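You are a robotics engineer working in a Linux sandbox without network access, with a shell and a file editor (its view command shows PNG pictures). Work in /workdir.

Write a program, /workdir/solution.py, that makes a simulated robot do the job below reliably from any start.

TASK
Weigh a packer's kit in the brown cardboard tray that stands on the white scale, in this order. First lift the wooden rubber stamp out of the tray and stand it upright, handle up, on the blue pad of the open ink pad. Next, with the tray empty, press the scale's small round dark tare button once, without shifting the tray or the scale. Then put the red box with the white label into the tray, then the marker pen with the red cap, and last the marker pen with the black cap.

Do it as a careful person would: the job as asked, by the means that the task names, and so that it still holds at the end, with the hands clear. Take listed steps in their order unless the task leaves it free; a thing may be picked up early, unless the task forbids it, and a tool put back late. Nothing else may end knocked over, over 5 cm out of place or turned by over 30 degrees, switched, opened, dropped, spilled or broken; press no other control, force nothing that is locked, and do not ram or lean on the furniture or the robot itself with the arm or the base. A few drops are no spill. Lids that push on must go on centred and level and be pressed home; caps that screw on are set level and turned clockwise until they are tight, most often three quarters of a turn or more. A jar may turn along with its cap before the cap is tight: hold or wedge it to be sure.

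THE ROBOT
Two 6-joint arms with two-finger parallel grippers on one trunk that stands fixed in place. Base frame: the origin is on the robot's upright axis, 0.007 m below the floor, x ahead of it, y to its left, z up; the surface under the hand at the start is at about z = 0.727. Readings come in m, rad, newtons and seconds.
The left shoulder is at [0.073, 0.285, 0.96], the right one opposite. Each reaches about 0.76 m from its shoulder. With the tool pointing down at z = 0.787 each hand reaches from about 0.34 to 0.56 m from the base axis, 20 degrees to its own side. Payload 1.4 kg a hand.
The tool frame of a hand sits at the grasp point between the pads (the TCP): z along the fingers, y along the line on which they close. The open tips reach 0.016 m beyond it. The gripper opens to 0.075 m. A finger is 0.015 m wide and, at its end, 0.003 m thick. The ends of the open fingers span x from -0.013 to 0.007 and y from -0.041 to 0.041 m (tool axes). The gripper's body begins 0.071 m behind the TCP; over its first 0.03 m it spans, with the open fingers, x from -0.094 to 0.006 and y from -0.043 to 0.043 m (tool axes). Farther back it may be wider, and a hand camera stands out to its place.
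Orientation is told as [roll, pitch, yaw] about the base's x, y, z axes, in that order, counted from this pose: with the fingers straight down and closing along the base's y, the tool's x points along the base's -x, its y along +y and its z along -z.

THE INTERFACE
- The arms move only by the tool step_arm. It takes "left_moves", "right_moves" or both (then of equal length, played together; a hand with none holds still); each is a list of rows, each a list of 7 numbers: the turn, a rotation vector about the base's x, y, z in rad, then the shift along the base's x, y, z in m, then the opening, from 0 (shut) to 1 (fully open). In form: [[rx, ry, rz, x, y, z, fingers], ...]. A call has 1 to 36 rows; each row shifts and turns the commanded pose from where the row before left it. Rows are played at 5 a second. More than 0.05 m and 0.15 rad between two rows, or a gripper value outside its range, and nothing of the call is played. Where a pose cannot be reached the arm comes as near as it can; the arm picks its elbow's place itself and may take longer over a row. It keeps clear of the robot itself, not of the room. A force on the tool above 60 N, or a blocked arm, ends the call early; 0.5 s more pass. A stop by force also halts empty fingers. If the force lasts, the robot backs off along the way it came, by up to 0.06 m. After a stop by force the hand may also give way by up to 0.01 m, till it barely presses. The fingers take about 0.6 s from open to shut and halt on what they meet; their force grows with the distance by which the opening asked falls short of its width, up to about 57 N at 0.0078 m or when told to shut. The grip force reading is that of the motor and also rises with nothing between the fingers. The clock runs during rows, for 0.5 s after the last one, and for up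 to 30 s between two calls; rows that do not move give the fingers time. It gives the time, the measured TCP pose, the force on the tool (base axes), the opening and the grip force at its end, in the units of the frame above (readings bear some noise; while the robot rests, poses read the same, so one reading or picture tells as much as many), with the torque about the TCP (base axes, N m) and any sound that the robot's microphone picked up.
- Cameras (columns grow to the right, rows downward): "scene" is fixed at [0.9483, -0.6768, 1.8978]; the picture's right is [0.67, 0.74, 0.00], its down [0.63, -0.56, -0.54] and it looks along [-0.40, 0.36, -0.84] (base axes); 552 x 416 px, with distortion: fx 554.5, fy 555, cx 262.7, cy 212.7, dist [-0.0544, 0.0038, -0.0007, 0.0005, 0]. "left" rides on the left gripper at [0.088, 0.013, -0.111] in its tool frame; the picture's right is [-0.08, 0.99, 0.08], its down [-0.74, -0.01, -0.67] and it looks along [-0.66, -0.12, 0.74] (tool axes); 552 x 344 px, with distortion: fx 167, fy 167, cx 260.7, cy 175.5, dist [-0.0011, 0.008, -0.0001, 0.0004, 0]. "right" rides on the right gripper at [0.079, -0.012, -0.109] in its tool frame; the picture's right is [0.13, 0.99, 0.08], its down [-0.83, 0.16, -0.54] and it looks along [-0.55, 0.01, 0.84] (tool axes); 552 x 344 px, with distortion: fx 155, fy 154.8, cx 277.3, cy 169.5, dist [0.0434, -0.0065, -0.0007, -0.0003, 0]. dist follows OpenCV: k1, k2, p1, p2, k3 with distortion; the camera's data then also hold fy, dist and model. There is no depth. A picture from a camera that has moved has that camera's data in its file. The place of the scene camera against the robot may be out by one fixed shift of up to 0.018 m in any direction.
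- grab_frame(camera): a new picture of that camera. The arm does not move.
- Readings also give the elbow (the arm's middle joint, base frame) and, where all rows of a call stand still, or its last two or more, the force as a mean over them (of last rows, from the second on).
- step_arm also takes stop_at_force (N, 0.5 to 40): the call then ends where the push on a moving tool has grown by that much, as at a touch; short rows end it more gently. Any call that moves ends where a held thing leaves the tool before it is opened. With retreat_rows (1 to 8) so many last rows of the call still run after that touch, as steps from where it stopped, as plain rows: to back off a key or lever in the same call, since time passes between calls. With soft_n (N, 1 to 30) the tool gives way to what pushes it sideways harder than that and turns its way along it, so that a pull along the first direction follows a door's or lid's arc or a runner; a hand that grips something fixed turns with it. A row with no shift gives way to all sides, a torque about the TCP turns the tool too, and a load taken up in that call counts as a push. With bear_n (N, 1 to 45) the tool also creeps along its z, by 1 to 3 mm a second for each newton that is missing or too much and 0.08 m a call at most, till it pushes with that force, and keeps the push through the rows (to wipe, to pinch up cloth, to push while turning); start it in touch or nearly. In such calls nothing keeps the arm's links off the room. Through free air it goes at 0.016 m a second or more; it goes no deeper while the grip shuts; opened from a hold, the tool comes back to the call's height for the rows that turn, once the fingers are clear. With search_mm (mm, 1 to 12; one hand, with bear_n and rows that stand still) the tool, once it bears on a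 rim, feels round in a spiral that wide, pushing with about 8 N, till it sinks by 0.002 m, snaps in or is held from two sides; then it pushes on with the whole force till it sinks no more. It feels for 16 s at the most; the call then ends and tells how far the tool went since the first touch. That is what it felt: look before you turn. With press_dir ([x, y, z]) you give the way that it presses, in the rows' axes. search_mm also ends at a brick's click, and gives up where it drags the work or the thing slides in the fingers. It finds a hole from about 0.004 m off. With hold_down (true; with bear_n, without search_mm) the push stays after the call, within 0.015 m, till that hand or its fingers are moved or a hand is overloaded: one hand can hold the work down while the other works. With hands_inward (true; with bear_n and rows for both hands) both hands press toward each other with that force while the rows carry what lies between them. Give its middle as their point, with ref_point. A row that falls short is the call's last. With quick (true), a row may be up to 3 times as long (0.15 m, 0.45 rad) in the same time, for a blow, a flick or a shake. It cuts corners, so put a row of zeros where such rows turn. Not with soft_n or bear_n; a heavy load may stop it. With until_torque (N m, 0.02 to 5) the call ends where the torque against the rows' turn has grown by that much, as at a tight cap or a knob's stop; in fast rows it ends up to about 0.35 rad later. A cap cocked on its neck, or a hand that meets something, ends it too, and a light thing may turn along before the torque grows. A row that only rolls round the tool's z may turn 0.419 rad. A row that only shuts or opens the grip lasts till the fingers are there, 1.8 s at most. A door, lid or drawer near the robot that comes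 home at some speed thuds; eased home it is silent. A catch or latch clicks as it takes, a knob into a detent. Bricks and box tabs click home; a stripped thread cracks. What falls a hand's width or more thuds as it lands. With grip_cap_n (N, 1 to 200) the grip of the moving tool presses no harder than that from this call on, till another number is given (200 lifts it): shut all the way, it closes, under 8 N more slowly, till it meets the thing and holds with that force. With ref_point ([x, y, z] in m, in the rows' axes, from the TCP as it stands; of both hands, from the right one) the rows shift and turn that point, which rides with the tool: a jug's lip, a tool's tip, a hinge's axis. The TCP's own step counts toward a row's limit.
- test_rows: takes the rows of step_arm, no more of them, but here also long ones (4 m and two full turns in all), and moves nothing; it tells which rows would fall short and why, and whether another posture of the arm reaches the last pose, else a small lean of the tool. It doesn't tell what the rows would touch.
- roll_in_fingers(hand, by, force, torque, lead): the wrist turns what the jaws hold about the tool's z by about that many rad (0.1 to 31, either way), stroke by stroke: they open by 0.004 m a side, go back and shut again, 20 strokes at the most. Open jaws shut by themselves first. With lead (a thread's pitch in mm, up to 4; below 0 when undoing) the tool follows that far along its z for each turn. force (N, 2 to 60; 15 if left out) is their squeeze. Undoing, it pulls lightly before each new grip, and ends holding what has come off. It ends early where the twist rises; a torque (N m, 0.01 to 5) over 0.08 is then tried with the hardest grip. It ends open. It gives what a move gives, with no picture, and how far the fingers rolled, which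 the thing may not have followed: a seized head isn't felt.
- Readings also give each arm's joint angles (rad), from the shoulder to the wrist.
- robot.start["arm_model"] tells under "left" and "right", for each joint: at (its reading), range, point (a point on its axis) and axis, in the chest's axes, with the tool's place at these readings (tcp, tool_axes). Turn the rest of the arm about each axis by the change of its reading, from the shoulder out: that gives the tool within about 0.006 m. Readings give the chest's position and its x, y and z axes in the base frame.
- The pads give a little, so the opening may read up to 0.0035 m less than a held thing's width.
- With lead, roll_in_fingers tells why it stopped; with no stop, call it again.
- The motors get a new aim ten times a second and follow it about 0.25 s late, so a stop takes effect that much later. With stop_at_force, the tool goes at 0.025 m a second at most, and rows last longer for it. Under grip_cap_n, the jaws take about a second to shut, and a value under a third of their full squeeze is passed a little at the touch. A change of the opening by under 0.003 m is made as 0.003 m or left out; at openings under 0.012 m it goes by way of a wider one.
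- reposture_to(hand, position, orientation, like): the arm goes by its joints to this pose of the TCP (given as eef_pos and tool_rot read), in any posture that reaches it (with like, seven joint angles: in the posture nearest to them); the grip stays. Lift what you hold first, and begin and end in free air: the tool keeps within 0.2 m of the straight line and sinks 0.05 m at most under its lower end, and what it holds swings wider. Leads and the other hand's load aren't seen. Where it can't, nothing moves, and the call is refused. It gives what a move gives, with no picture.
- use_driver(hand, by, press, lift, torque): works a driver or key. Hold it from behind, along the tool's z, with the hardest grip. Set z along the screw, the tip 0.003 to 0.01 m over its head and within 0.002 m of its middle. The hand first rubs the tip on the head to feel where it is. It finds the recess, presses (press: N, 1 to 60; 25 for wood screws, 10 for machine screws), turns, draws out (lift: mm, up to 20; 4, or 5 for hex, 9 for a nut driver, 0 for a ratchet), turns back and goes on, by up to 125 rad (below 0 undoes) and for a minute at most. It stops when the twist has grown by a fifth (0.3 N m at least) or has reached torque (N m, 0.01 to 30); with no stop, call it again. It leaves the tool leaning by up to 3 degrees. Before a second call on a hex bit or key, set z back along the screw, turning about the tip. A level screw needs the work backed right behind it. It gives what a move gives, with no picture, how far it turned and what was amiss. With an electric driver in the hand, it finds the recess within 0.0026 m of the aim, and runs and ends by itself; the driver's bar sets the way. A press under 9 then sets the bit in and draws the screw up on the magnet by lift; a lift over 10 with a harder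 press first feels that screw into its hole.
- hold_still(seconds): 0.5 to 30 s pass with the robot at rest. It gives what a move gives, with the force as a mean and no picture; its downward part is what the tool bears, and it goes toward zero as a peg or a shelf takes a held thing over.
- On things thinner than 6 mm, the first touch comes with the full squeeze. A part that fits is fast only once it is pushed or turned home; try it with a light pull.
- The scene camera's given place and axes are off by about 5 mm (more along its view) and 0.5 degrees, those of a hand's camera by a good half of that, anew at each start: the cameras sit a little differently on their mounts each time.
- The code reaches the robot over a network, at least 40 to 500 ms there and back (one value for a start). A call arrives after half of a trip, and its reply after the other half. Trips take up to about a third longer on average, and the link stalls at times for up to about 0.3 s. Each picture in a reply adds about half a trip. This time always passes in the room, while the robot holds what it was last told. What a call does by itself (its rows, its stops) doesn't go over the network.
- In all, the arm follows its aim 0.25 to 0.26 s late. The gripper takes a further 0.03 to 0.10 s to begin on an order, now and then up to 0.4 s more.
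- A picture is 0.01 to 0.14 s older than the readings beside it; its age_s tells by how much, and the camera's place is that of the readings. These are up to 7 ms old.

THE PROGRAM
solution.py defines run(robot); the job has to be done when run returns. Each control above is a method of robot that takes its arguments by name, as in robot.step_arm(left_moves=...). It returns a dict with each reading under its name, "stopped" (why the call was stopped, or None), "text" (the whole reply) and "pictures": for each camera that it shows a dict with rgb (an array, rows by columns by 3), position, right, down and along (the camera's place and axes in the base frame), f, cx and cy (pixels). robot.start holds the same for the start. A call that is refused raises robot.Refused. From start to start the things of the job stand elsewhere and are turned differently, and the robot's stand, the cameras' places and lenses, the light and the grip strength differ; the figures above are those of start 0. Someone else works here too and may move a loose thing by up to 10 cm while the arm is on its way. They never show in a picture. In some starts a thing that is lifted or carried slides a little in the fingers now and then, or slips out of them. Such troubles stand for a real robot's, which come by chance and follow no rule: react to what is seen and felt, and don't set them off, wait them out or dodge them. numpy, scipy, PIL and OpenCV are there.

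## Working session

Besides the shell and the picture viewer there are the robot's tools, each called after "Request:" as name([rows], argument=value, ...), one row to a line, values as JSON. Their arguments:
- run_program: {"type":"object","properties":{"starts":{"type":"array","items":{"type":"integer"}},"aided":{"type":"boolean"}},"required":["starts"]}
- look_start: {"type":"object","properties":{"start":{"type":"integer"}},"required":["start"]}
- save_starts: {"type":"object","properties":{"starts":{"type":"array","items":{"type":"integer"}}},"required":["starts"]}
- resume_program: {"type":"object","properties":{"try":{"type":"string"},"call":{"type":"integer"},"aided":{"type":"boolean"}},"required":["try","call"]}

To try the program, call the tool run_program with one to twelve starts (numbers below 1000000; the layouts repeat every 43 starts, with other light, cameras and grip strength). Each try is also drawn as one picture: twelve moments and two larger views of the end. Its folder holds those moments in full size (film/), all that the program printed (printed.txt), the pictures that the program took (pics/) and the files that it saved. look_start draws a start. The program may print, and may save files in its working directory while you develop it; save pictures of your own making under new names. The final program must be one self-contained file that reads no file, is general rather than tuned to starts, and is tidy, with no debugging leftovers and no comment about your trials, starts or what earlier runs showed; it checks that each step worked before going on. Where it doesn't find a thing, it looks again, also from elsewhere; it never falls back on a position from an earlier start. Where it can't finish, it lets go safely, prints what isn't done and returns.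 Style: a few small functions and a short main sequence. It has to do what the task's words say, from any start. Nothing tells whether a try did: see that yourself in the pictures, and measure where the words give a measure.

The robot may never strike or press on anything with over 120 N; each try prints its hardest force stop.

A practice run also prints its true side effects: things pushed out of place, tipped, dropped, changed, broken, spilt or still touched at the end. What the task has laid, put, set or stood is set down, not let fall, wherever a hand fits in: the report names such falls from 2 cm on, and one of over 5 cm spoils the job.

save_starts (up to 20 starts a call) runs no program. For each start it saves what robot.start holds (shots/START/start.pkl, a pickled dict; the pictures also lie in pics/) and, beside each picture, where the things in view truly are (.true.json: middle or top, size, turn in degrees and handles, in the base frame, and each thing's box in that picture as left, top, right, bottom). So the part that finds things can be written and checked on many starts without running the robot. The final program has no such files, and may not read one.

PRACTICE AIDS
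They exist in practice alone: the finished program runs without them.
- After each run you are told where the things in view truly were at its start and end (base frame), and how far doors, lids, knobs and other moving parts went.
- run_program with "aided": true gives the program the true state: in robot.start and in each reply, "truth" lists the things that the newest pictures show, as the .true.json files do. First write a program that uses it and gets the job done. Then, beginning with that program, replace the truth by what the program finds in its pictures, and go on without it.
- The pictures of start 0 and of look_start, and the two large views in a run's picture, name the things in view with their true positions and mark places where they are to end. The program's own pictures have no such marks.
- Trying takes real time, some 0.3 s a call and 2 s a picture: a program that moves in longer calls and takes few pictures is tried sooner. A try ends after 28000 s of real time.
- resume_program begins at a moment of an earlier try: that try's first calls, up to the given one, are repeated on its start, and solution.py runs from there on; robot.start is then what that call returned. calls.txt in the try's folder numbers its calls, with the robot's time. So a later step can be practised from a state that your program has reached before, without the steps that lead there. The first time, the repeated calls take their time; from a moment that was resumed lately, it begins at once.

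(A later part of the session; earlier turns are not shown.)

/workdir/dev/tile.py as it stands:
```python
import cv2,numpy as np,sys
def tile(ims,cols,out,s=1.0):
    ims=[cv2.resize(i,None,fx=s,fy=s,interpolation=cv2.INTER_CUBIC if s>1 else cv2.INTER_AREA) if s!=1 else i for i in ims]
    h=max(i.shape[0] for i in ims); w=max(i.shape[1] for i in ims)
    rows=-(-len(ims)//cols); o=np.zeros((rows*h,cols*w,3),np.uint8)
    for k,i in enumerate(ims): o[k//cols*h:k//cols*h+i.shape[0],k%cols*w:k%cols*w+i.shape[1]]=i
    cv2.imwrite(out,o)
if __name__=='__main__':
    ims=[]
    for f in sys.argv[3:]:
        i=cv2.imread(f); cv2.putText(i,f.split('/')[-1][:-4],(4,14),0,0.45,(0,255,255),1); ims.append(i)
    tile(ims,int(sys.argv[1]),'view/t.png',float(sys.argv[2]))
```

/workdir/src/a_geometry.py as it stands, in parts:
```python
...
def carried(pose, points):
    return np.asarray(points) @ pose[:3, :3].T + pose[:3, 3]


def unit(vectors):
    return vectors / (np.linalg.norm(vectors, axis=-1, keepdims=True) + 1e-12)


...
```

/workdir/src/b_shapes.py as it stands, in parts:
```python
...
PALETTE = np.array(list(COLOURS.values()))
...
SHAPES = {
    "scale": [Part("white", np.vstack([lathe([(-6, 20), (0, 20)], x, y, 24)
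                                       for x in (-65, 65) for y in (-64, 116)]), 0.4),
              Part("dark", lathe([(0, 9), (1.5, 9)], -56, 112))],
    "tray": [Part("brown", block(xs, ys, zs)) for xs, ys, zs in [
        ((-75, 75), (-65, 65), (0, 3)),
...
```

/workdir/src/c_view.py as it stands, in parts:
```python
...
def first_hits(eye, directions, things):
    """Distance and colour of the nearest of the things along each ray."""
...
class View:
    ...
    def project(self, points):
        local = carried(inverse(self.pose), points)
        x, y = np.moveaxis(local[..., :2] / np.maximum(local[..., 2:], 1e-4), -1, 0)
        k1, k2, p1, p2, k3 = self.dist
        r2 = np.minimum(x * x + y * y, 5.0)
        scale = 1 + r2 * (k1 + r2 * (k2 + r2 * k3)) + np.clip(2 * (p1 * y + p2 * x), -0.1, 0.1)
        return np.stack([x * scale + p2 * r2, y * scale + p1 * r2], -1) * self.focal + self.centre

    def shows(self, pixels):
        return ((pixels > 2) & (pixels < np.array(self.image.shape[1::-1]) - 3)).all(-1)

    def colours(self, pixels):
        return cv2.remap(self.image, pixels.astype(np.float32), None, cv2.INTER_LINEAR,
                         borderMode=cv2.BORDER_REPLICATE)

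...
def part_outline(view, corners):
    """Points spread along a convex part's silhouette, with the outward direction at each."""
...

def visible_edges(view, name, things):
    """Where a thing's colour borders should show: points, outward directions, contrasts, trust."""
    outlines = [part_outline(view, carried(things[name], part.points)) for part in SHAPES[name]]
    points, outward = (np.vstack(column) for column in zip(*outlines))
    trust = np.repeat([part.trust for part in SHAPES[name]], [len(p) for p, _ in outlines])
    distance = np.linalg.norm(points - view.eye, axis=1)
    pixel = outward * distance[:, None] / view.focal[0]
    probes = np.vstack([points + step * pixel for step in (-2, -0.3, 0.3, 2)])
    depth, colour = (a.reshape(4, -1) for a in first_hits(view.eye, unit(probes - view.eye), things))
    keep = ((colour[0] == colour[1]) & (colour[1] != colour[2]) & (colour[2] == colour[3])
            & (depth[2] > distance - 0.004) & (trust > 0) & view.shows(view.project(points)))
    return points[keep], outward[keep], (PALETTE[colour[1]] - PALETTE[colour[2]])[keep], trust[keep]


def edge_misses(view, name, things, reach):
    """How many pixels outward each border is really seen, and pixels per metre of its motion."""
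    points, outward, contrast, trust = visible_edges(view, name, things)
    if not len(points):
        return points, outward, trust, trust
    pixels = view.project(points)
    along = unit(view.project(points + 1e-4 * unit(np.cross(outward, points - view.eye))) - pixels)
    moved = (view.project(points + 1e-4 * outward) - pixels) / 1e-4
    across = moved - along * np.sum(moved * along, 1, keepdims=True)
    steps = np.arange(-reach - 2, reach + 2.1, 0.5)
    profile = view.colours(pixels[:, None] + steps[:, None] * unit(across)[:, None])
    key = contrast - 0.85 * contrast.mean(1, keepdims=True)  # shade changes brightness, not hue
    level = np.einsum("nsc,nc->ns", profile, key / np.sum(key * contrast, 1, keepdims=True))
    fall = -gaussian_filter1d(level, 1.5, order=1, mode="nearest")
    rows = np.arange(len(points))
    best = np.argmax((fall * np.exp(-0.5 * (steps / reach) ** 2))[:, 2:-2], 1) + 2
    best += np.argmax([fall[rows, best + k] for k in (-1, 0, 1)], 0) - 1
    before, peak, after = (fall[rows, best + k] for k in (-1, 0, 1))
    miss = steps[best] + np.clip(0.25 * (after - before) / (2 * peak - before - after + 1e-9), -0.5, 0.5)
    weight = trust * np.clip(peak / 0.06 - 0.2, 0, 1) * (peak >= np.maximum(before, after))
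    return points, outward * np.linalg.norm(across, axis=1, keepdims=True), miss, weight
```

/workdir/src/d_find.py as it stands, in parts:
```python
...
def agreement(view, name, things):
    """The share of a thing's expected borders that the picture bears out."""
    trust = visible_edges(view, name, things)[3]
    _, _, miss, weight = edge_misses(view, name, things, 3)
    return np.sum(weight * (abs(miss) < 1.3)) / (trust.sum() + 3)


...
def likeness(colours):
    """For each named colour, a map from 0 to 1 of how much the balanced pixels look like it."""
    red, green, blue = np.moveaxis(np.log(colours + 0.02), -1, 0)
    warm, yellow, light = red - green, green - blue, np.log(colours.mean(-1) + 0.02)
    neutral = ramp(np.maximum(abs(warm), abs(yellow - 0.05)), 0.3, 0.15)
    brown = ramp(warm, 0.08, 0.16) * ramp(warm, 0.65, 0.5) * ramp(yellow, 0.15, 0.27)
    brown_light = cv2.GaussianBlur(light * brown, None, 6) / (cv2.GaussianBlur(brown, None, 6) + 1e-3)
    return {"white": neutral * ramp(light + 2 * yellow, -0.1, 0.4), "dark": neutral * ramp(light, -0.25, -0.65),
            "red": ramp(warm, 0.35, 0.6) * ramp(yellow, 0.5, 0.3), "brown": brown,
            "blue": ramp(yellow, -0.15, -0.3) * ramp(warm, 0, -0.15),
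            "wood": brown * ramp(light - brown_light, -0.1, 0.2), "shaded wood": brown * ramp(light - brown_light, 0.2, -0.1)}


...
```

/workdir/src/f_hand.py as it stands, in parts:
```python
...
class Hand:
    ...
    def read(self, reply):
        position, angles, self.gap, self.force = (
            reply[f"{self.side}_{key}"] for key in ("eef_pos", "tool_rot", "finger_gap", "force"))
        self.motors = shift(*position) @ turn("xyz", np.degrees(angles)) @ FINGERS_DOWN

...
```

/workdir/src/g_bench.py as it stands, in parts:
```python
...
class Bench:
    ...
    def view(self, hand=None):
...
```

Request:
run_program(starts=[1,7,0])

```text
start 1: the program ran to its end; ended at 74 s after 49 calls; force stops 0; side effects: none; picture: runs/009_start1/film.png
truly, at the start (base frame, m): rubber stamp middle [0.35, 0.04, 0.787], turned 81.0 degrees; ink pad top [0.322, 0.231, 0.74], turned -102.0 degrees; packing scale tare button middle [0.23, 0.004, 0.745], slid to -0.0 (shut 0.0, open 0.002); sealed box of zip bags middle [0.335, -0.133, 0.743], turned 133.0 degrees; packing tray middle [0.35, 0.04, 0.769], turned 81.0 degrees; marker pen middle [0.544, -0.2, 0.735], turned -151.0 degrees; marker pen middle [0.503, 0.216, 0.735], turned -113.0 degrees; ink pad middle [0.357, 0.223, 0.734], turned -102.0 degrees; packing scale middle [0.324, 0.044, 0.735], turned -99.0 degrees
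truly, at the end (base frame, m): rubber stamp middle [0.327, 0.229, 0.779], turned 79.0 degrees; ink pad top [0.322, 0.231, 0.74], turned -102.0 degrees; packing scale tare button middle [0.23, 0.004, 0.745], slid to -0.0 (shut 0.0, open 0.002); sealed box of zip bags middle [0.335, -0.133, 0.743], turned 133.0 degrees; packing tray middle [0.35, 0.04, 0.769], turned 81.0 degrees; marker pen middle [0.544, -0.2, 0.735], turned -151.0 degrees; marker pen middle [0.503, 0.216, 0.735], turned -113.0 degrees; ink pad middle [0.357, 0.223, 0.734], turned -102.0 degrees; packing scale middle [0.324, 0.044, 0.735], turned -99.0 degrees; wooden bench dog middle [0.655, -0.497, 0.749], turned 95.0 degrees
truly, parts that move: packing scale tare button slides from 0 (shut) to 2 (open) mm: -0 at the start, -0 to -0 on the way, -0 at the end
10 228 747|-102 -0 -0)', 'box': '(322 -138 750|133 -0 0)', 'red pen': '(533 -207 742|-151 -0 -0)', 'black pen': '(494 212 742|-114 -0 -0)', 'scale': '(337 35 751|80 0 0)', 'stamp': '(338 36 794|81 0 0)'}
2 look left tray True hyp 0 / 1 tra0.93 ink0.95 box0.97 red0.71 bla0.88 sca0.92 sta0.70 (337 37 751|81 0 0) err[1.7 0.6 -0.3 -10.7 -1.0 14.1]
3 look right tray True hyp 0 / 1 tra0.97 ink0.91 box0.97 red0.69 bla0.90 sca0.47 sta0.77 fin0.47 fin0.49 (338 36 751|81 0 0) err[-2.0 2.4 3.9 -8.5 -12.3 9.8]
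4 look None stamp True hyp 0 / 3 tra0.84 ink0.95 box0.97 red0.92 bla0.93 sca0.93 sta0.71 (338 36 794|79 0 0) None
4 PLAN stamp 1.3 ('left', '(0 4 20|90 0 180)', array([-39.,   2.,  -1.,  28.]))
7 look left stamp True hyp 0 / 3 tra0.91 ink0.95 box0.95 red0.62 bla0.88 sca0.94 sta0.75 fin0.86 fin0.92 (338 35 794|80 0 0) err[1.9 0.1 -0.3 -9.3 0.5 8.7]
12 look left stamp True hyp 0 / 3 tra0.94 ink0.96 box0.97 red0.54 bla0.91 sca0.93 sta0.74 fin0.78 fin0.84 (338 35 794|81 0 0) err[1.9 -0.1 -0.4 -9.9 1.0 8.0]
17   crept [0.1 -0.1 -0.0 0.2 -0.1 1.1] F [-3.1, 3.4, 1.1]
18   fingers 0.0294 F [-0.1, -0.5, 0.5] t 30.9
22 look left ink pad True hyp 0 / 1 tra0.94 ink0.96 box0.97 red0.48 bla0.64 sca0.95 fin0.85 fin0.91 sta0.53 (312 230 747|-102 0 0) err[1.2 0.6 -0.8 -10.6 1.0 11.7] (0 0 21|90 -0 178)
28 look left ink pad True hyp 0 / 1 tra0.95 ink0.95 box0.97 red0.52 bla0.71 sca0.96 fin0.79 fin0.93 sta0.54 (312 230 747|-102 0 -0) err[0.9 0.4 -0.5 -9.5 2.0 11.7] (1 1 17|90 -2 -179)
34 look left ink pad True hyp 0 / 1 tra0.93 ink0.97 box0.96 red0.47 bla0.68 sca0.90 fin0.75 fin0.93 sta0.53 (312 230 747|-102 0 -0) err[1.1 0.4 -0.6 -11.7 1.2 10.8] (1 1 16|91 -2 -179)
40 look left ink pad True hyp 0 / 1 tra0.97 ink0.97 box0.93 red0.40 bla0.82 sca0.90 fin0.79 fin0.92 sta0.80 (310 230 747|-102 0 0) err[1.1 0.3 -0.3 -12.2 2.2 10.9] (-2 1 16|91 -2 175)
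44   crept [-0.0 0.2 -0.0 -2.6 0.3 -5.0] F [-1.0, 0.7, 9.9]
45   fingers 0.0548 F [-0.4, 1.1, -0.3] t 68.2
49 look left stamp True hyp 2 / 6 tra0.93 ink0.97 box0.96 red0.55 bla0.84 sca0.95 sta0.81 fin0.91 fin0.89 (311 229 794|78 0 -0) err[1.0 0.3 -0.4 -10.9 2.1 11.6]
Traceback (most recent call last):
  File "solution.py", line 890, in run
    try: _run(rec)
         ~~~~^^^^^
  File "solution.py", line 845, in run
    press_tare(bench)
    ~~~~~~~~~~^^^^^^^
  File "solution.py", line 817, in press_tare
    raise Trouble("no hand reaches the tare button")
<run_path>.Trouble: no hand reaches the tare button

calls 49 robot time 73.2 cpu 6

start 7: the program ran to its end; ended at 323 s after 219 calls; force stops 0; side effects: none; picture: runs/009_start7/film.png
truly, at the start (base frame, m): rubber stamp middle [0.373, 0.02, 0.784], turned 84.0 degrees; ink pad top [0.345, 0.181, 0.737], turned -19.0 degrees; packing scale tare button middle [0.256, -0.022, 0.742], slid to -0.0 (shut 0.0, open 0.002); sealed box of zip bags middle [0.392, -0.141, 0.74], turned -111.0 degrees; packing tray middle [0.373, 0.02, 0.766], turned 84.0 degrees; marker pen middle [0.532, -0.284, 0.732], turned -143.0 degrees; marker pen middle [0.551, 0.144, 0.732], turned 87.0 degrees; ink pad middle [0.357, 0.215, 0.731], turned -19.0 degrees; packing scale middle [0.347, 0.023, 0.732], turned -96.0 degrees
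truly, at the end (base frame, m): rubber stamp middle [0.35, 0.181, 0.776], turned 162.0 degrees; ink pad top [0.345, 0.181, 0.737], turned -19.0 degrees; packing scale tare button middle [0.256, -0.022, 0.742], slid to -0.0 (shut 0.0, open 0.002); sealed box of zip bags middle [0.359, 0.024, 0.762], turned -7.0 degrees; packing tray middle [0.372, 0.019, 0.766], turned 84.0 degrees; marker pen middle [0.403, 0.018, 0.753], turned -95.0 degrees; marker pen middle [0.424, 0.013, 0.755], turned -97.0 degrees; ink pad middle [0.357, 0.215, 0.731], turned -19.0 degrees; wooden bench dog middle [0.594, -0.552, 0.746], turned 87.0 degrees
truly, parts that move: packing scale tare button slides from 0 (shut) to 2 (open) mm: -0 at the start, -0 to 1 on the way, -0 at the end
85 red0.73 (379 22 749|-96 0 -0) err[-0.8 -1.0 -1.9 7.7 0.1 7.2] (3 1 10|0 1 167)
152 look right tray True hyp 1 / 3 tra0.82 ink0.50 bla0.93 sca0.95 sta0.66 box0.93 fin0.72 fin0.82 red0.75 (380 28 749|83 0 -0) err[-0.8 -1.0 -1.8 7.4 1.0 7.7] (3 1 10|0 1 167)
156 look right tray True hyp 0 / 3 tra0.83 ink0.37 bla0.91 sca0.84 sta0.55 box0.93 fin0.70 fin0.76 red0.77 (380 27 749|84 0 -0) err[-0.8 -1.0 -1.9 7.9 0.0 7.6] (3 1 10|0 1 167)
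165   crept [0.4 -0.5 -0.0 1.5 1.5 4.9] F [-1.8, -2.4, -0.9]
166 look right tray True hyp 2 / 3 tra0.91 bla0.92 sca0.82 box0.91 fin0.57 fin0.64 red0.81 (379 23 749|84 0 -0) err[-0.9 -1.0 -1.9 7.9 -1.0 7.5] (3 1 11|1 -9 167)
174   crept [-0.4 -0.3 0.2 -0.3 -0.4 0.1] F [-2.7, -2.5, -3.0]
175   fingers 0.0232 F [-0.4, -0.2, -0.9] t 245.8
178 look right red pen True hyp 0 / 1 tra0.90 ink0.79 bla0.89 sca0.97 sta0.25 box0.99 red0.89 fin0.83 fin0.92 (421 20 763|-93 -1 3) err[-0.8 -1.2 -1.6 8.4 1.7 6.9]
179 look None black pen True hyp 0 / 1 tra0.77 ink0.84 bla0.89 sca0.88 sta0.46 box0.73 red0.60 (558 149 740|87 -0 -0) None
179 PLAN black pen 5.3 ('left', '(0 0 9|180 0 180)', array([-13.,   1.,  -0.,  96.]))
182 look left black pen True hyp 0 / 1 tra0.75 ink0.84 bla0.91 sca0.90 sta0.44 fin0.96 fin0.96 (555 148 740|86 -0 -0) err[-0.1 1.5 3.4 8.8 10.8 8.4]
188 look left black pen True hyp 0 / 3 tra0.96 ink0.83 bla0.81 sca0.91 sta0.62 fin0.96 fin0.95 (552 152 740|86 -0 -0) err[0.4 1.3 4.3 4.9 13.6 7.5]
192   crept [0.1 0.1 0.0 -0.2 0.4 0.1] F [-0.4, 1.0, 1.3]
193   fingers 0.0162 F [-4.6, 0.8, 0.8] t 280.0
198 look left tray True hyp 0 / 3 tra0.73 ink0.02 sca0.96 box0.98 red0.86 fin0.92 fin0.83 bla0.79 (377 17 749|84 0 -0) err[0.0 1.0 4.1 4.6 15.4 5.4] (-0 -0 5|-180 -2 -180)
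204 look left tray True hyp 1 / 3 tra0.96 sca0.97 box0.90 red0.90 fin0.91 fin0.68 bla0.76 (378 23 749|84 0 -0) err[0.3 1.3 3.7 4.0 13.5 5.3] (-1 -0 6|180 -1 -180)
207 look left tray True hyp 0 / 1 tra0.94 sca0.95 box0.86 red0.81 fin0.74 fin0.78 bla0.78 (378 23 749|84 0 -0) err[0.7 1.0 3.9 3.9 13.4 7.2] (-1 -0 6|180 -1 -179)
211 look left tray True hyp 0 / 1 tra0.88 sca0.93 box0.79 red0.64 fin0.59 fin0.62 bla0.78 (378 23 749|83 0 0) err[0.8 0.9 3.6 4.2 13.2 7.4] (-1 0 6|180 -1 -179)
213   crept [-0.2 -0.2 0.1 0.2 -0.1 -0.8] F [-2.9, 2.6, 0.9]
214   fingers 0.0232 F [-1.7, 1.5, 1.2] t 310.6
218 look left black pen True hyp 1 / 4 tra0.75 sca0.96 box0.98 red0.93 bla0.72 fin0.75 fin0.82 (402 101 739|174 -1 -0) err[0.6 0.4 4.6 6.4 16.9 7.9]
calls 219 robot time 323.0 cpu 26

start 0: the program ran to its end; ended at 63 s after 42 calls; force stops 0; side effects: stamp is still touched; picture: runs/009_start0/film.png
truly, at the start (base frame, m): rubber stamp middle [0.422, -0.249, 0.788], turned 85.0 degrees; ink pad top [0.493, -0.004, 0.741], turned 35.0 degrees; packing scale tare button middle [0.306, -0.295, 0.746], slid to -0.0 (shut 0.0, open 0.002); sealed box of zip bags middle [0.337, -0.469, 0.744], turned -38.0 degrees; packing tray middle [0.422, -0.249, 0.77], turned 85.0 degrees; marker pen middle [0.61, -0.459, 0.736], turned 92.0 degrees; marker pen middle [0.675, -0.068, 0.736], turned -72.0 degrees; packing scale middle [0.396, -0.247, 0.736], turned -95.0 degrees; ink pad middle [0.472, 0.026, 0.735], turned 35.0 degrees
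truly, at the end (base frame, m): rubber stamp middle [0.503, 0.0, 0.791], turned 35.0 degrees; ink pad top [0.493, -0.004, 0.741], turned 35.0 degrees; packing scale tare button middle [0.306, -0.295, 0.746], slid to -0.0 (shut 0.0, open 0.002); sealed box of zip bags middle [0.337, -0.469, 0.744], turned -38.0 degrees; packing tray middle [0.422, -0.249, 0.77], turned 85.0 degrees; marker pen middle [0.61, -0.459, 0.736], turned 92.0 degrees; marker pen middle [0.675, -0.068, 0.736], turned -72.0 degrees; ink pad middle [0.472, 0.026, 0.735], turned 35.0 degrees; packing scale middle [0.396, -0.247, 0.736], turned -95.0 degrees; batch card middle [0.83, 0.113, 0.727], its own corners [[0.799, 0.18, 0.727], [0.786, 0.053, 0.727], [0.862, 0.046, 0.727], [0.874, 0.172, 0.727]], 100% lying open
truly, parts that move: packing scale tare button slides from 0 (shut) to 2 (open) mm: -0 at the start, -0 to -0 on the way, -0 at the end
|-38 0 -0)', 'red pen': '(613 -463 743|93 -0 0)', 'black pen': '(677 -68 743|-71 0 -0)', 'scale': '(423 -253 752|86 -0 0)', 'stamp': '(423 -253 795|86 -0 0)'}
2 look left tray True hyp 0 / 1 tra0.93 ink0.85 box0.97 red0.67 bla0.87 sca0.92 sta0.70 (422 -253 752|86 -0 0) err[1.4 -0.3 -1.8 -2.5 -0.9 10.3]
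3 look right tray True hyp 0 / 1 tra0.94 ink0.91 box0.97 red0.69 bla0.57 sca0.92 sta0.75 fin0.51 (422 -253 752|86 -0 0) err[0.8 0.3 -4.0 -2.3 -7.0 9.9]
4 look None stamp True hyp 0 / 3 tra0.75 ink0.93 box0.97 red0.90 bla0.92 sca0.94 sta0.73 (422 -253 795|86 -0 0) None
4 PLAN stamp 2.4 ('right', '(-2 1 18|165 20 180)', array([ 6.,  8., 18., 68.]))
7 look right stamp True hyp 2 / 3 tra0.94 ink0.93 bla0.82 sca0.95 sta0.82 fin0.95 fin0.95 (423 -253 795|86 -0 0) err[0.9 2.6 -3.5 -2.9 -9.7 8.9]
12 look right stamp True hyp 2 / 3 tra0.92 ink0.92 bla0.83 sca0.96 sta0.76 fin0.96 fin0.94 (422 -254 795|87 -0 0) err[1.2 2.3 -3.2 -3.5 -8.5 8.4]
15   crept [0.2 0.1 -0.1 -0.8 0.1 -0.8] F [-0.2, 0.5, 1.6]
16   fingers 0.0294 F [1.9, 0.5, 1.9] t 28.8
22 look right ink pad True hyp 0 / 1 tra0.95 ink0.94 bla0.87 sca0.68 fin0.84 fin0.88 sta0.64 (490 -5 748|36 -0 0) err[0.4 1.2 -3.4 -6.0 -6.3 5.3] (10 -1 13|165 -19 -176)
31 look right ink pad True hyp 0 / 1 tra0.95 ink0.94 bla0.90 sca0.73 fin0.94 fin0.92 sta0.64 (490 -5 748|35 -0 0) err[0.3 1.4 -3.3 -7.1 -4.4 5.2] (10 -1 12|165 -19 -176)
38 look right ink pad True hyp 0 / 1 tra0.95 ink0.89 bla0.87 sca0.73 fin0.93 fin0.95 sta0.69 (490 -5 748|35 -0 0) err[0.4 1.4 -3.2 -6.2 -5.2 6.2] (10 -1 10|165 -15 -176)
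42 look right ink pad True hyp 0 / 1 tra0.93 ink0.92 bla0.83 sca0.79 fin0.95 fin0.92 sta0.66 (488 -5 748|36 -0 0) err[-0.1 1.0 -3.0 -8.1 -5.1 6.0] (11 -1 10|165 -14 -176)
Traceback (most recent call last):
  File "solution.py", line 890, in run
    try: _run(rec)
         ~~~~^^^^^
  File "solution.py", line 844, in run
    bring(bench, "stamp", places_on_pad, "ink pad")
    ~~~~~^^^^^^^^^^^^^^^^^^^^^^^^^^^^^^^^^^^^^^^^^^
  File "solution.py", line 836, in bring
    put(bench, pick(bench, name, places), name, places, support)
    ~~~^^^^^^^^^^^^^^^^^^^^^^^^^^^^^^^^^^^^^^^^^^^^^^^^^^^^^^^^^
  File "solution.py", line 804, in put
    hand.creep(shift(z=-0.001) @ release_pose())
                                 ~~~~~~~~~~~~^^
  File "solution.py", line 796, in release_pose
    raise Trouble(f"the {name} cannot be set down as it is held")
<run_path>.Trouble: the stamp cannot be set down as it is held

calls 42 robot time 62.3 cpu 5
```

View /workdir/runs/009_start7/film.png

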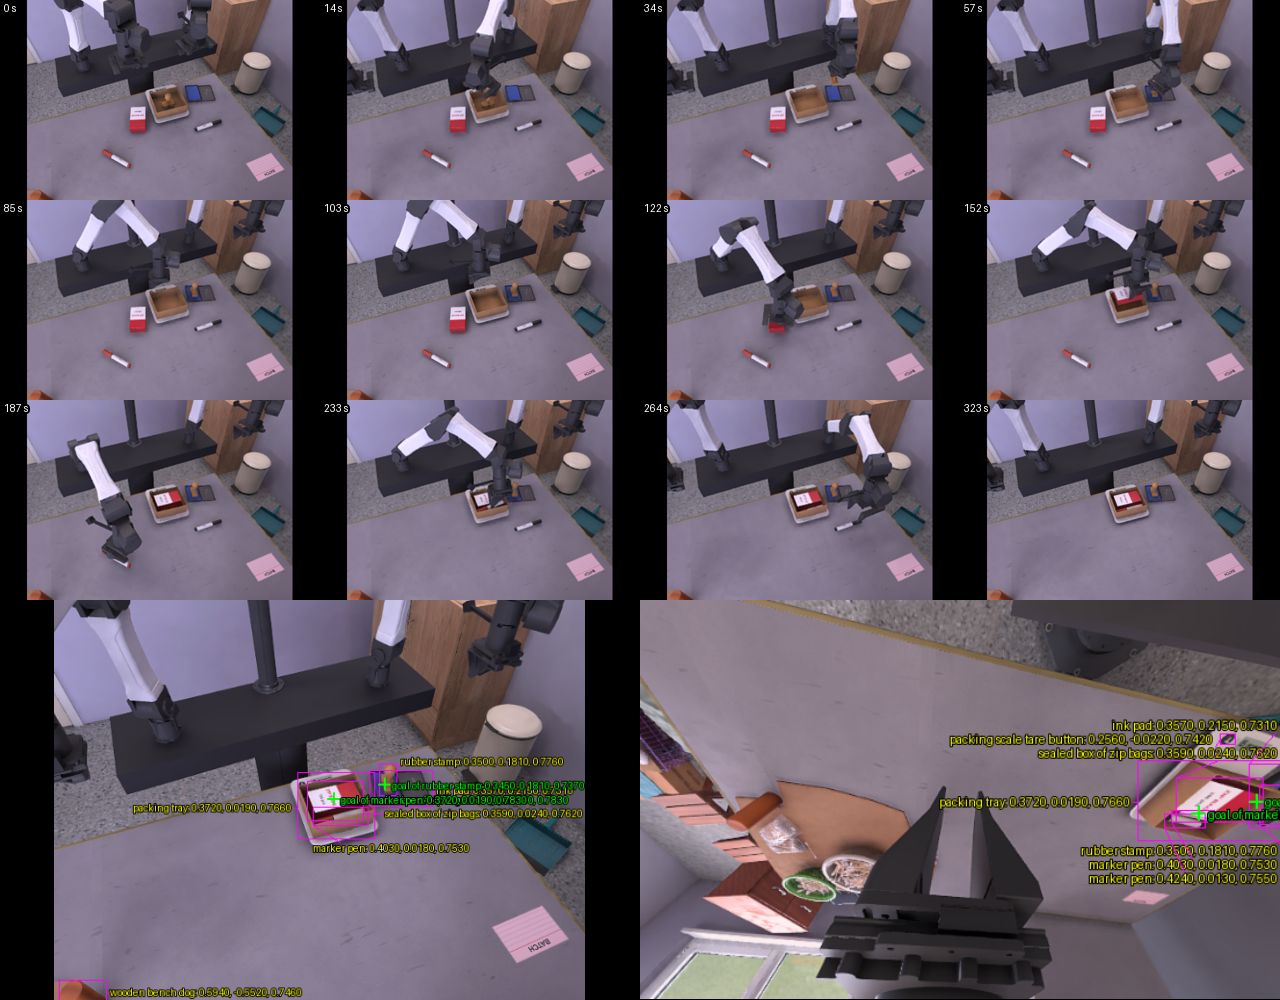

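```bash
cd /workdir && sed -n '12,48p' runs/009_start7/printed.txt | cut -c1-200; export OMP_NUM_THREADS=1; python dev/replay.py 009_start0 22 31 38 42 >/dev/null; cp view/t.png view/t0.png
```

```text
30 look left ink pad True hyp 1 / 3 tra0.96 ink0.78 bla0.74 sca0.91 fin0.91 fin0.89 sta0.50 (352 185 745|-19 0 0) err[0.5 1.2 3.8 9.2 7.2 10.5] (2 -0 8|31 -4 178)
34 look left ink pad True hyp 0 / 3 tra0.95 ink0.76 bla0.32 sca0.91 fin0.85 fin0.89 sta0.54 (352 185 745|-19 0 0) err[0.5 1.5 3.7 9.7 7.0 10.6] (3 -0 6|32 -5 177)
36   crept [0.6 -0.9 0.1 4.2 0.8 -12.2] F [-2.8, 1.2, 9.5]
37   fingers 0.0546 F [0.5, -0.6, 1.1] t 54.8
41 look left stamp True hyp 1 / 6 tra0.96 ink0.86 box0.85 red0.15 bla0.83 sca0.96 sta0.76 fin0.94 fin0.96 (357 185 782|162 -0 -0) err[0.4 1.0 3.5 8.6 5.9 10.2]
45 look right scale True hyp 0 / 1 tra0.97 ink0.84 box0.99 bla0.79 sca0.96 sta0.78 fin0.82 fin0.95 (379 22 749|84 0 0) err[-1.0 -1.4 -2.0 6.8 -1.8 7.7]
46   fingers 0.0 F [-0.7, -1.4, 0.8] t 80.2
50   crept [0.2 0.0 0.1 -0.3 -0.7 0.8] F [-0.1, -0.4, 2.1]
51 look right scale True hyp 0 / 1 tra0.98 ink0.08 box0.99 bla0.72 sca0.96 fin0.69 fin0.82 (379 22 749|84 0 0) err[-1.0 -1.4 -1.8 7.2 -2.5 7.5]
52   fingers 0.0 F [-0.6, -0.5, 3.0] t 87.3
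56   crept [0.0 0.1 -0.0 0.0 0.0 0.3] F [-1.4, -1.4, 1.2]
   ! 63 {'heard': 'click'}
66 look None box True hyp 0 / 1 tra0.82 ink0.92 box0.97 red0.93 bla0.91 sca0.93 sta0.58 (396 -140 748|-111 0 0) None
66 PLAN box 1.7 ('right', '(0 0 21|-90 0 180)', array([ 21.,  -1.,   1., -41.]))
69 look right box True hyp 0 / 1 tra0.91 box0.99 red0.83 bla0.93 sca0.90 fin0.96 fin0.96 (397 -140 748|-111 0 0) err[-1.6 -1.1 -2.2 6.3 1.2 8.0]
74 look right box True hyp 0 / 1 tra0.99 box0.99 red0.47 bla0.79 sca0.93 fin0.96 fin0.95 (396 -140 748|-111 0 0) err[-1.2 -1.0 -1.9 5.7 -0.5 7.8]
90   crept [-0.1 -0.1 0.0 0.0 0.2 1.1] F [0.7, 1.5, 0.8]
91   fingers 0.0685 F [-1.0, 0.4, 0.0] t 134.2
97 look right tray True hyp 0 / 1 tra0.88 ink0.63 bla0.89 sca0.95 sta0.62 fin0.76 fin0.81 box0.95 (380 28 749|-96 0 -0) err[-1.6 -1.2 -2.2 7.3 0.5 7.5] (-1 1 19|-90 0 -180)
102 look right tray True hyp 0 / 1 tra0.92 ink0.74 bla0.88 sca0.96 sta0.42 fin0.77 fin0.76 box0.93 (380 28 749|-96 0 -0) err[-1.6 -1.0 -2.2 8.5 0.1 7.5] (-1 1 19|-90 0 -180)
108 look right tray True hyp 0 / 1 tra0.87 ink0.75 bla0.88 sca0.90 sta0.72 fin0.70 fin0.72 box0.98 (381 28 749|-96 0 -0) err[-1.4 -1.0 -2.0 9.0 -0.4 7.2] (-1 0 20|-90 1 -179)
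115 look right tray True hyp 0 / 3 tra0.80 ink0.73 bla0.88 sca0.88 sta0.75 fin0.55 fin0.60 box0.97 (382 27 749|-96 0 -0) err[-1.2 -0.8 -1.7 8.9 -0.4 7.2] (-1 0 20|-90 1 -179)
120   crept [-0.1 0.1 0.0 -0.7 -0.1 -1.0] F [-3.6, -4.0, 1.7]
121   fingers 0.0745 F [-1.3, -2.4, 1.6] t 171.6
125 look right box True hyp 0 / 1 tra0.86 ink0.84 bla0.91 sca0.94 sta0.82 box0.94 fin0.82 fin0.83 (367 27 772|-6 0 -0) err[-1.7 -0.8 -1.7 10.5 0.9 7.5]
126 look None red pen True hyp 0 / 1 tra0.42 ink0.89 red0.93 bla0.89 sca0.86 sta0.59 box0.76 (540 -286 740|-143 -0 0) None
126 PLAN red pen 3.9 ('right', '(-0 -2 10|-0 0 -168)', array([ 8.,  6., -8., 32.]))
129 look right red pen True hyp 0 / 1 tra0.83 ink0.23 red0.91 bla0.91 sca0.91 box0.38 fin0.96 fin0.96 (542 -285 740|-143 -0 0) err[-1.0 -0.5 -1.7 8.5 2.5 11.0]
134 look right red pen True hyp 2 / 3 tra0.88 red0.82 bla0.89 sca0.90 fin0.75 fin0.96 (543 -286 740|-142 0 0) err[-1.0 -0.3 -1.6 10.4 0.2 10.3]
139   crept [0.1 -0.3 -0.0 1.1 0.4 -0.2] F [5.3, 0.9, 2.9]
140   fingers 0.0161 F [-5.0, -0.9, 2.7] t 200.6
147 look right tray True hyp 2 / 3 tra0.96 ink0.67 bla0.92 sca0.95 sta0.77 box0.93 fin0.77 fin0.85 red0.73 (379 22 749|-96 0 -0) err[-0.8 -1.0 -1.9 7.7 0.1 7.2] (3 1 10|0 1 167)
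152 look right tray True hyp 1 / 3 tra0.82 ink0.50 bla0.93 sca0.95 sta0.66 box0.93 fin0.72 fin0.82 red0.75 (380 28 749|83 0 -0) err[-0.8 -1.0 -1.8 7.4 1.0 7.7] (3 1 10|0 1 167)
156 look right tray True hyp 0 / 3 tra0.83 ink0.37 bla0.91 sca0.84 sta0.55 box0.93 fin0.70 fin0.76 red0.77 (380 27 749|84 0 -0) err[-0.8 -1.0 -1.9 7.9 0.0 7.6] (3 1 10|0 1 167)
165   crept [0.4 -0.5 -0.0 1.5 1.5 4.9] F [-1.8, -2.4, -0.9]
166 look right tray True hyp 2 / 3 tra0.91 bla0.92 sca0.82 box0.91 fin0.57 fin0.64 red0.81 (379 23 749|84 0 -0) err[-0.9 -1.0 -1.9 7.9 -1.0 7.5] (3 1 11|1 -9 167)
174   crept [-0.4 -0.3 0.2 -0.3 -0.4 0.1] F [-2.7, -2.5, -3.0]
```

View /workdir/view/t0.png

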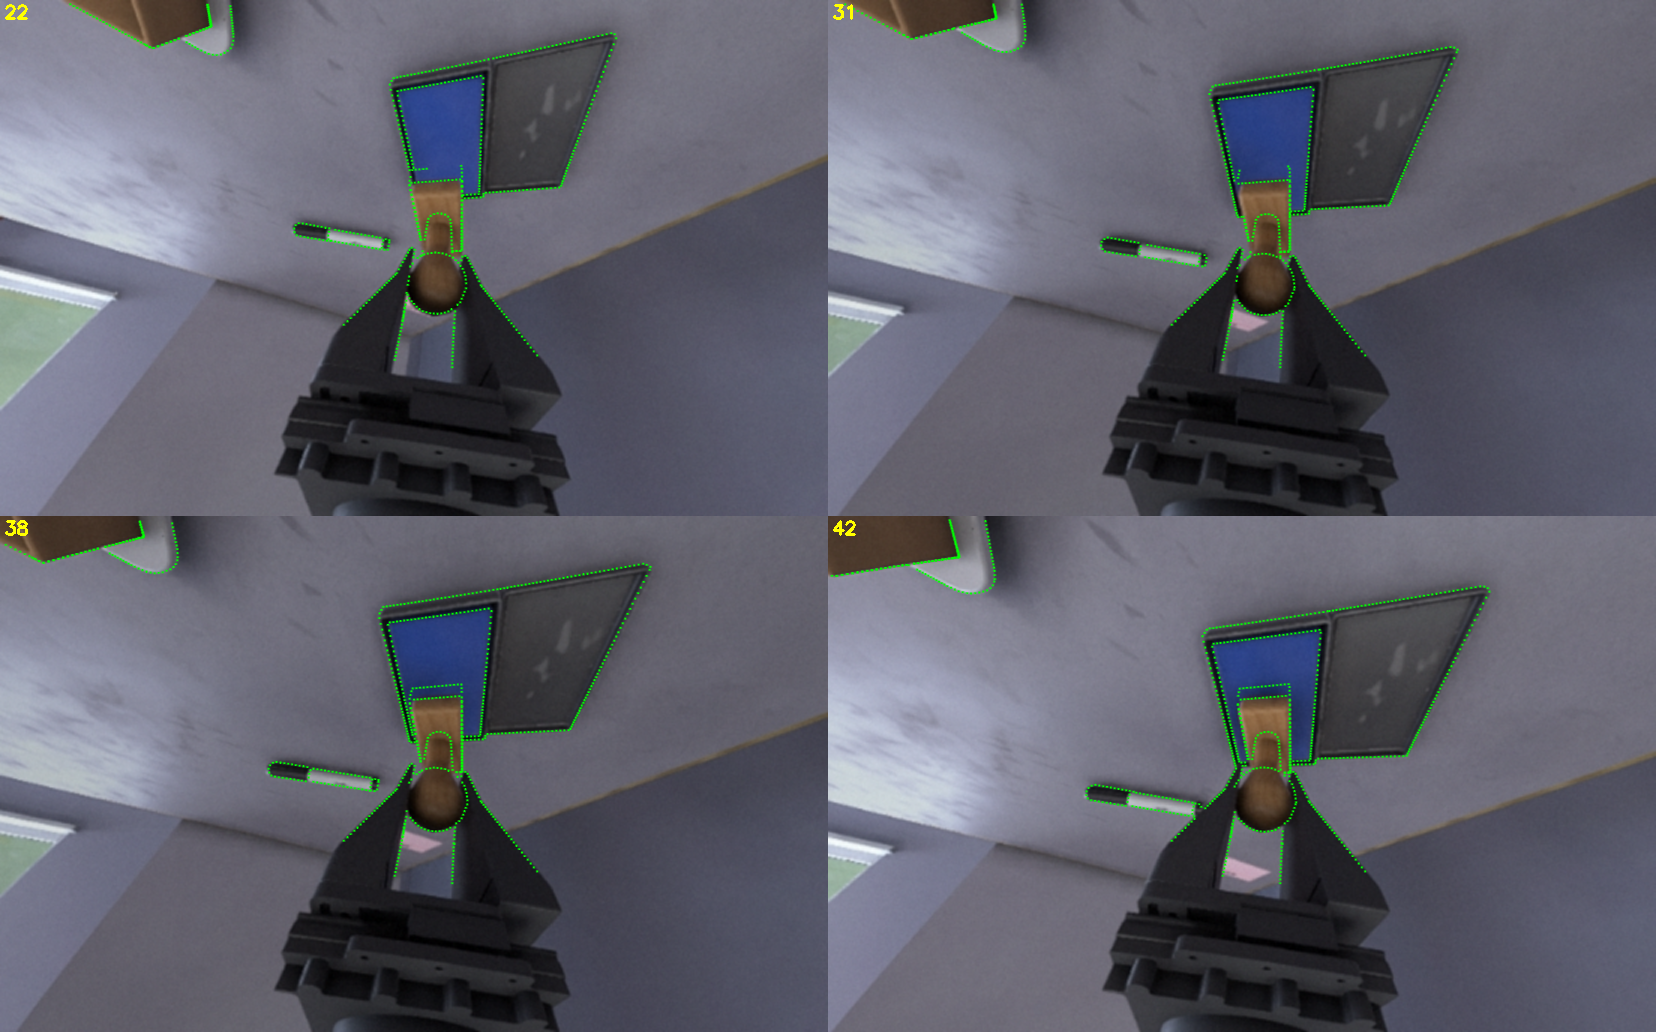

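```bash
cd /workdir && export OMP_NUM_THREADS=1; python dev/replay.py 009_start7 115 152 166 218 >/dev/null
```

```text
(no output)
```

View /workdir/view/t.png

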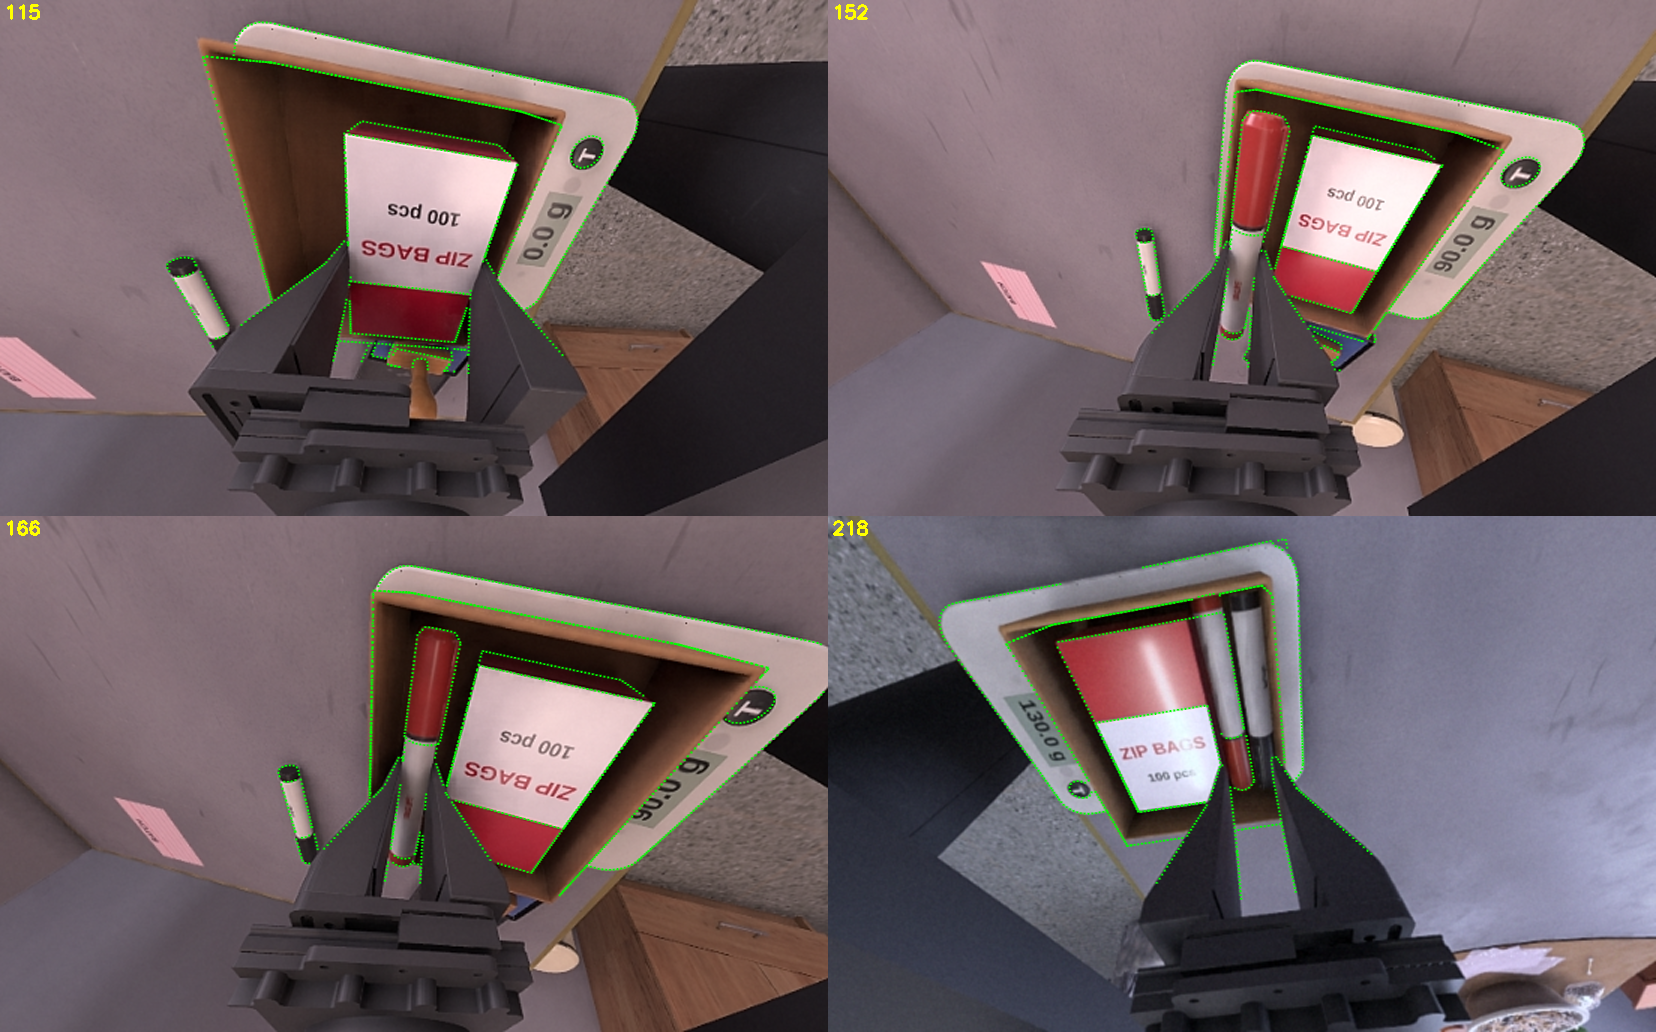

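```bash
cd /workdir && python - <<'E'
p='/workdir/src/c_view.py'; s=open(p).read()
a=s.index('def visible_edges')
s=s[:a]+'''def visible_edges(view, name, things):
    """A thing's unhidden colour borders: points, outward directions, inner and outer colours, trust."""
    outlines = [part_outline(view, carried(things[name], part.points)) for part in SHAPES[name]]
    points, outward = (np.vstack(column) for column in zip(*outlines))
    trust = np.repeat([part.trust for part in SHAPES[name]], [len(p) for p, _ in outlines])
    distance = np.linalg.norm(points - view.eye, axis=1)
    pixel = outward * distance[:, None] / view.focal[0]
    probes = np.vstack([points + step * pixel for step in (-2, -0.3, 0.3, 2)])
    depth, colour = (a.reshape(4, -1) for a in first_hits(view.eye, unit(probes - view.eye), things))
    keep = ((colour[0] == colour[1]) & (colour[1] != colour[2]) & (colour[2] == colour[3])
            & (depth[2] > distance - 0.004) & (trust > 0))
    return points[keep], outward[keep], PALETTE[colour[1, keep]], PALETTE[colour[2, keep]], trust[keep]


def hue(colours):
    """How much redder than green, and how much greener than blue, balanced colours are."""
    return -np.diff(np.log(colours + 0.02), axis=-1)


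def edge_misses(view, name, things, reach):
    """How many pixels outward each border is really seen, and pixels per metre of its motion."""
    edges = visible_edges(view, name, things)
    shown = view.shows(view.project(edges[0]))
    points, outward, inner, outer, trust = (column[shown] for column in edges)
    if not len(points):
        return points, outward, trust, trust
    pixels = view.project(points)
    along = unit(view.project(points + 1e-4 * unit(np.cross(outward, points - view.eye))) - pixels)
    moved = (view.project(points + 1e-4 * outward) - pixels) / 1e-4
    across = moved - along * np.sum(moved * along, 1, keepdims=True)
    steps = np.arange(-reach - 3, reach + 3.1, 0.5)
    profile = view.colours(pixels[:, None] + steps[:, None] * unit(across)[:, None])
    contrast = inner - outer
    key = contrast - 0.85 * contrast.mean(1, keepdims=True)  # shade changes brightness, not hue
    level = np.einsum("nsc,nc->ns", profile, key / np.sum(key * contrast, 1, keepdims=True))
    fall = -gaussian_filter1d(level, 1.5, order=1, mode="nearest")
    wrong_hue = sum(np.sum((np.roll(hue(profile), side, 1) - hue(colour)[:, None]) ** 2, -1)
                    for side, colour in ((4, inner), (-4, outer)))
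    likely = np.minimum(1.5 * np.exp(-wrong_hue / 0.15), 1)
    rows = np.arange(len(points))
    best = np.argmax((np.tanh(fall / 0.2) * likely * np.exp(-0.5 * (steps / reach) ** 2))[:, 4:-4], 1) + 4
    for _ in range(2):
        best += np.argmax([fall[rows, best + k] for k in (-1, 0, 1)], 0) - 1
    before, peak, after = (fall[rows, best + k] for k in (-1, 0, 1))
    miss = steps[best] + np.clip(0.25 * (after - before) / (2 * peak - before - after + 1e-9), -0.5, 0.5)
    weight = trust * likely[rows, best] * np.clip(peak / 0.06 - 0.2, 0, 1) * (peak >= np.maximum(before, after))
    return points, outward * np.linalg.norm(across, axis=1, keepdims=True), miss, weight
'''
open(p,'w').write(s)
p='/workdir/src/d_find.py'; s=open(p).read()
s=s.replace('''    """The share of a thing's expected borders that the picture bears out."""
    trust = visible_edges(view, name, things)[3]
    _, _, miss, weight = edge_misses(view, name, things, 3)
    return np.sum(weight * (abs(miss) < 1.3)) / (trust.sum() + 3)
''','''    """The share of a thing's expected borders that the picture bears out; low if it is mostly hidden."""
    points, *_, trust = visible_edges(view, name, things)
    whole = visible_edges(view, name, {name: things[name]})[-1].sum()
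    _, _, miss, weight = edge_misses(view, name, things, 3)
    return np.sum(weight * (abs(miss) < 1.3)) / (max(trust[view.shows(view.project(points))].sum(), 0.4 * whole) + 3)
''')
s=s.replace('''    red, green, blue = np.moveaxis(np.log(colours + 0.02), -1, 0)
    warm, yellow, light = red - green, green - blue, np.log(colours.mean(-1) + 0.02)
''','''    (warm, yellow), light = np.moveaxis(hue(colours), -1, 0), np.log(colours.mean(-1) + 0.02)
''')
open(p,'w').write(s)
E
export OMP_NUM_THREADS=1; python dev/replay.py 009_start0 new 22 31 38 42 | grep look | cut -c1-200;  python dev/replay.py 009_start7 new 34 115 152 218 | grep -E "look|Trou|Err" | cut -c1-200
```

```text
2 look left tray True hyp 0 / 1 tra0.93 ink0.84 box0.89 red0.60 bla0.87 sca0.92 sta0.63 (422 -253 752|86 -0 0) err[1.5 -0.3 -1.8 -2.5 -0.9 10.3]
3 look right tray True hyp 0 / 1 tra0.94 ink0.90 box0.94 red0.53 bla0.30 sca0.92 sta0.75 fin0.50 (422 -253 752|86 -0 0) err[0.8 0.3 -4.0 -2.4 -6.8 9.8]
4 look None stamp True hyp 0 / 3 tra0.75 ink0.93 box0.97 red0.77 bla0.92 sca0.94 sta0.74 (422 -253 795|86 -0 0) None
7 look right stamp True hyp 0 / 3 tra0.94 ink0.78 bla0.82 sca0.95 sta0.82 fin0.95 fin0.95 (423 -253 795|86 -0 0) err[0.9 2.6 -3.4 -2.9 -9.7 8.8]
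12 look right stamp True hyp 2 / 3 tra0.92 ink0.67 bla0.83 sca0.96 sta0.76 fin0.96 fin0.94 (422 -254 795|87 -0 0) err[1.2 2.3 -3.2 -3.5 -8.6 8.2]
22 look right ink pad True hyp 1 / 3 tra0.22 ink0.80 bla0.87 sca0.03 fin0.84 fin0.92 sta0.77 (490 -5 748|36 -0 0) err[0.4 1.2 -3.3 -6.2 -6.5 5.1] (2 0 18|165 -18 -175)
32 look right ink pad True hyp 1 / 3 tra0.20 ink0.69 bla0.90 sca0.05 fin0.94 fin0.92 sta0.69 (490 -5 748|35 -0 0) err[0.3 1.4 -3.3 -7.2 -4.7 4.9] (2 1 18|165 -17 -175)
42 look right ink pad True hyp 2 / 3 tra0.21 ink0.62 bla0.88 sca0.07 fin0.94 fin0.92 sta0.67 (490 -5 748|35 -0 0) err[0.4 1.4 -3.2 -6.2 -5.5 6.0] (2 1 18|165 -18 -175)
52 look right ink pad True hyp 2 / 3 tra0.24 ink0.73 bla0.83 sca0.08 fin0.95 fin0.87 sta0.66 (488 -5 748|36 -0 0) err[-0.1 1.0 -3.0 -8.3 -5.4 5.8] (3 1 18|165 -18 -174)
2 look left tray True hyp 0 / 1 tra0.96 ink0.88 box0.91 red0.70 bla0.91 sca0.95 sta0.81 fin0.46 fin0.52 (379 23 749|-96 0 -0) err[1.0 1.0 3.8 4.6 5.2 12.8]
3 look right tray True hyp 0 / 1 tra0.95 ink0.93 box0.72 red0.60 bla0.89 sca0.94 sta0.77 fin0.95 fin0.33 (378 23 749|-96 0 -0) err[-1.1 -1.1 -2.1 4.9 1.0 9.3]
4 look None stamp True hyp 2 / 3 tra0.83 ink0.92 box0.93 red0.83 bla0.91 sca0.93 sta0.72 (379 22 792|-96 -0 -0) None
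7 look left stamp True hyp 1 / 3 tra0.91 ink0.05 box0.81 bla0.92 sca0.91 sta0.72 fin0.96 fin0.94 (379 21 792|85 -0 -0) err[1.4 1.1 4.1 5.7 9.2 8.1]
18 look left stamp True hyp 0 / 3 tra0.92 ink0.00 box0.76 bla0.89 sca0.91 sta0.70 fin0.96 fin0.93 (379 22 792|85 -0 -0) err[1.2 1.1 3.8 5.3 9.4 7.6]
19 look left stamp False hyp 1 / 3 tra0.81 ink0.59 box0.51 red0.30 bla0.50 sca0.95 sta0.11 fin0.02 fin0.03 (379 22 792|85 -0 -0) err[0.5 1.3 3.5 6.7 5.0 11.2]
Trouble: the left hand's camera does not show the stamp
```

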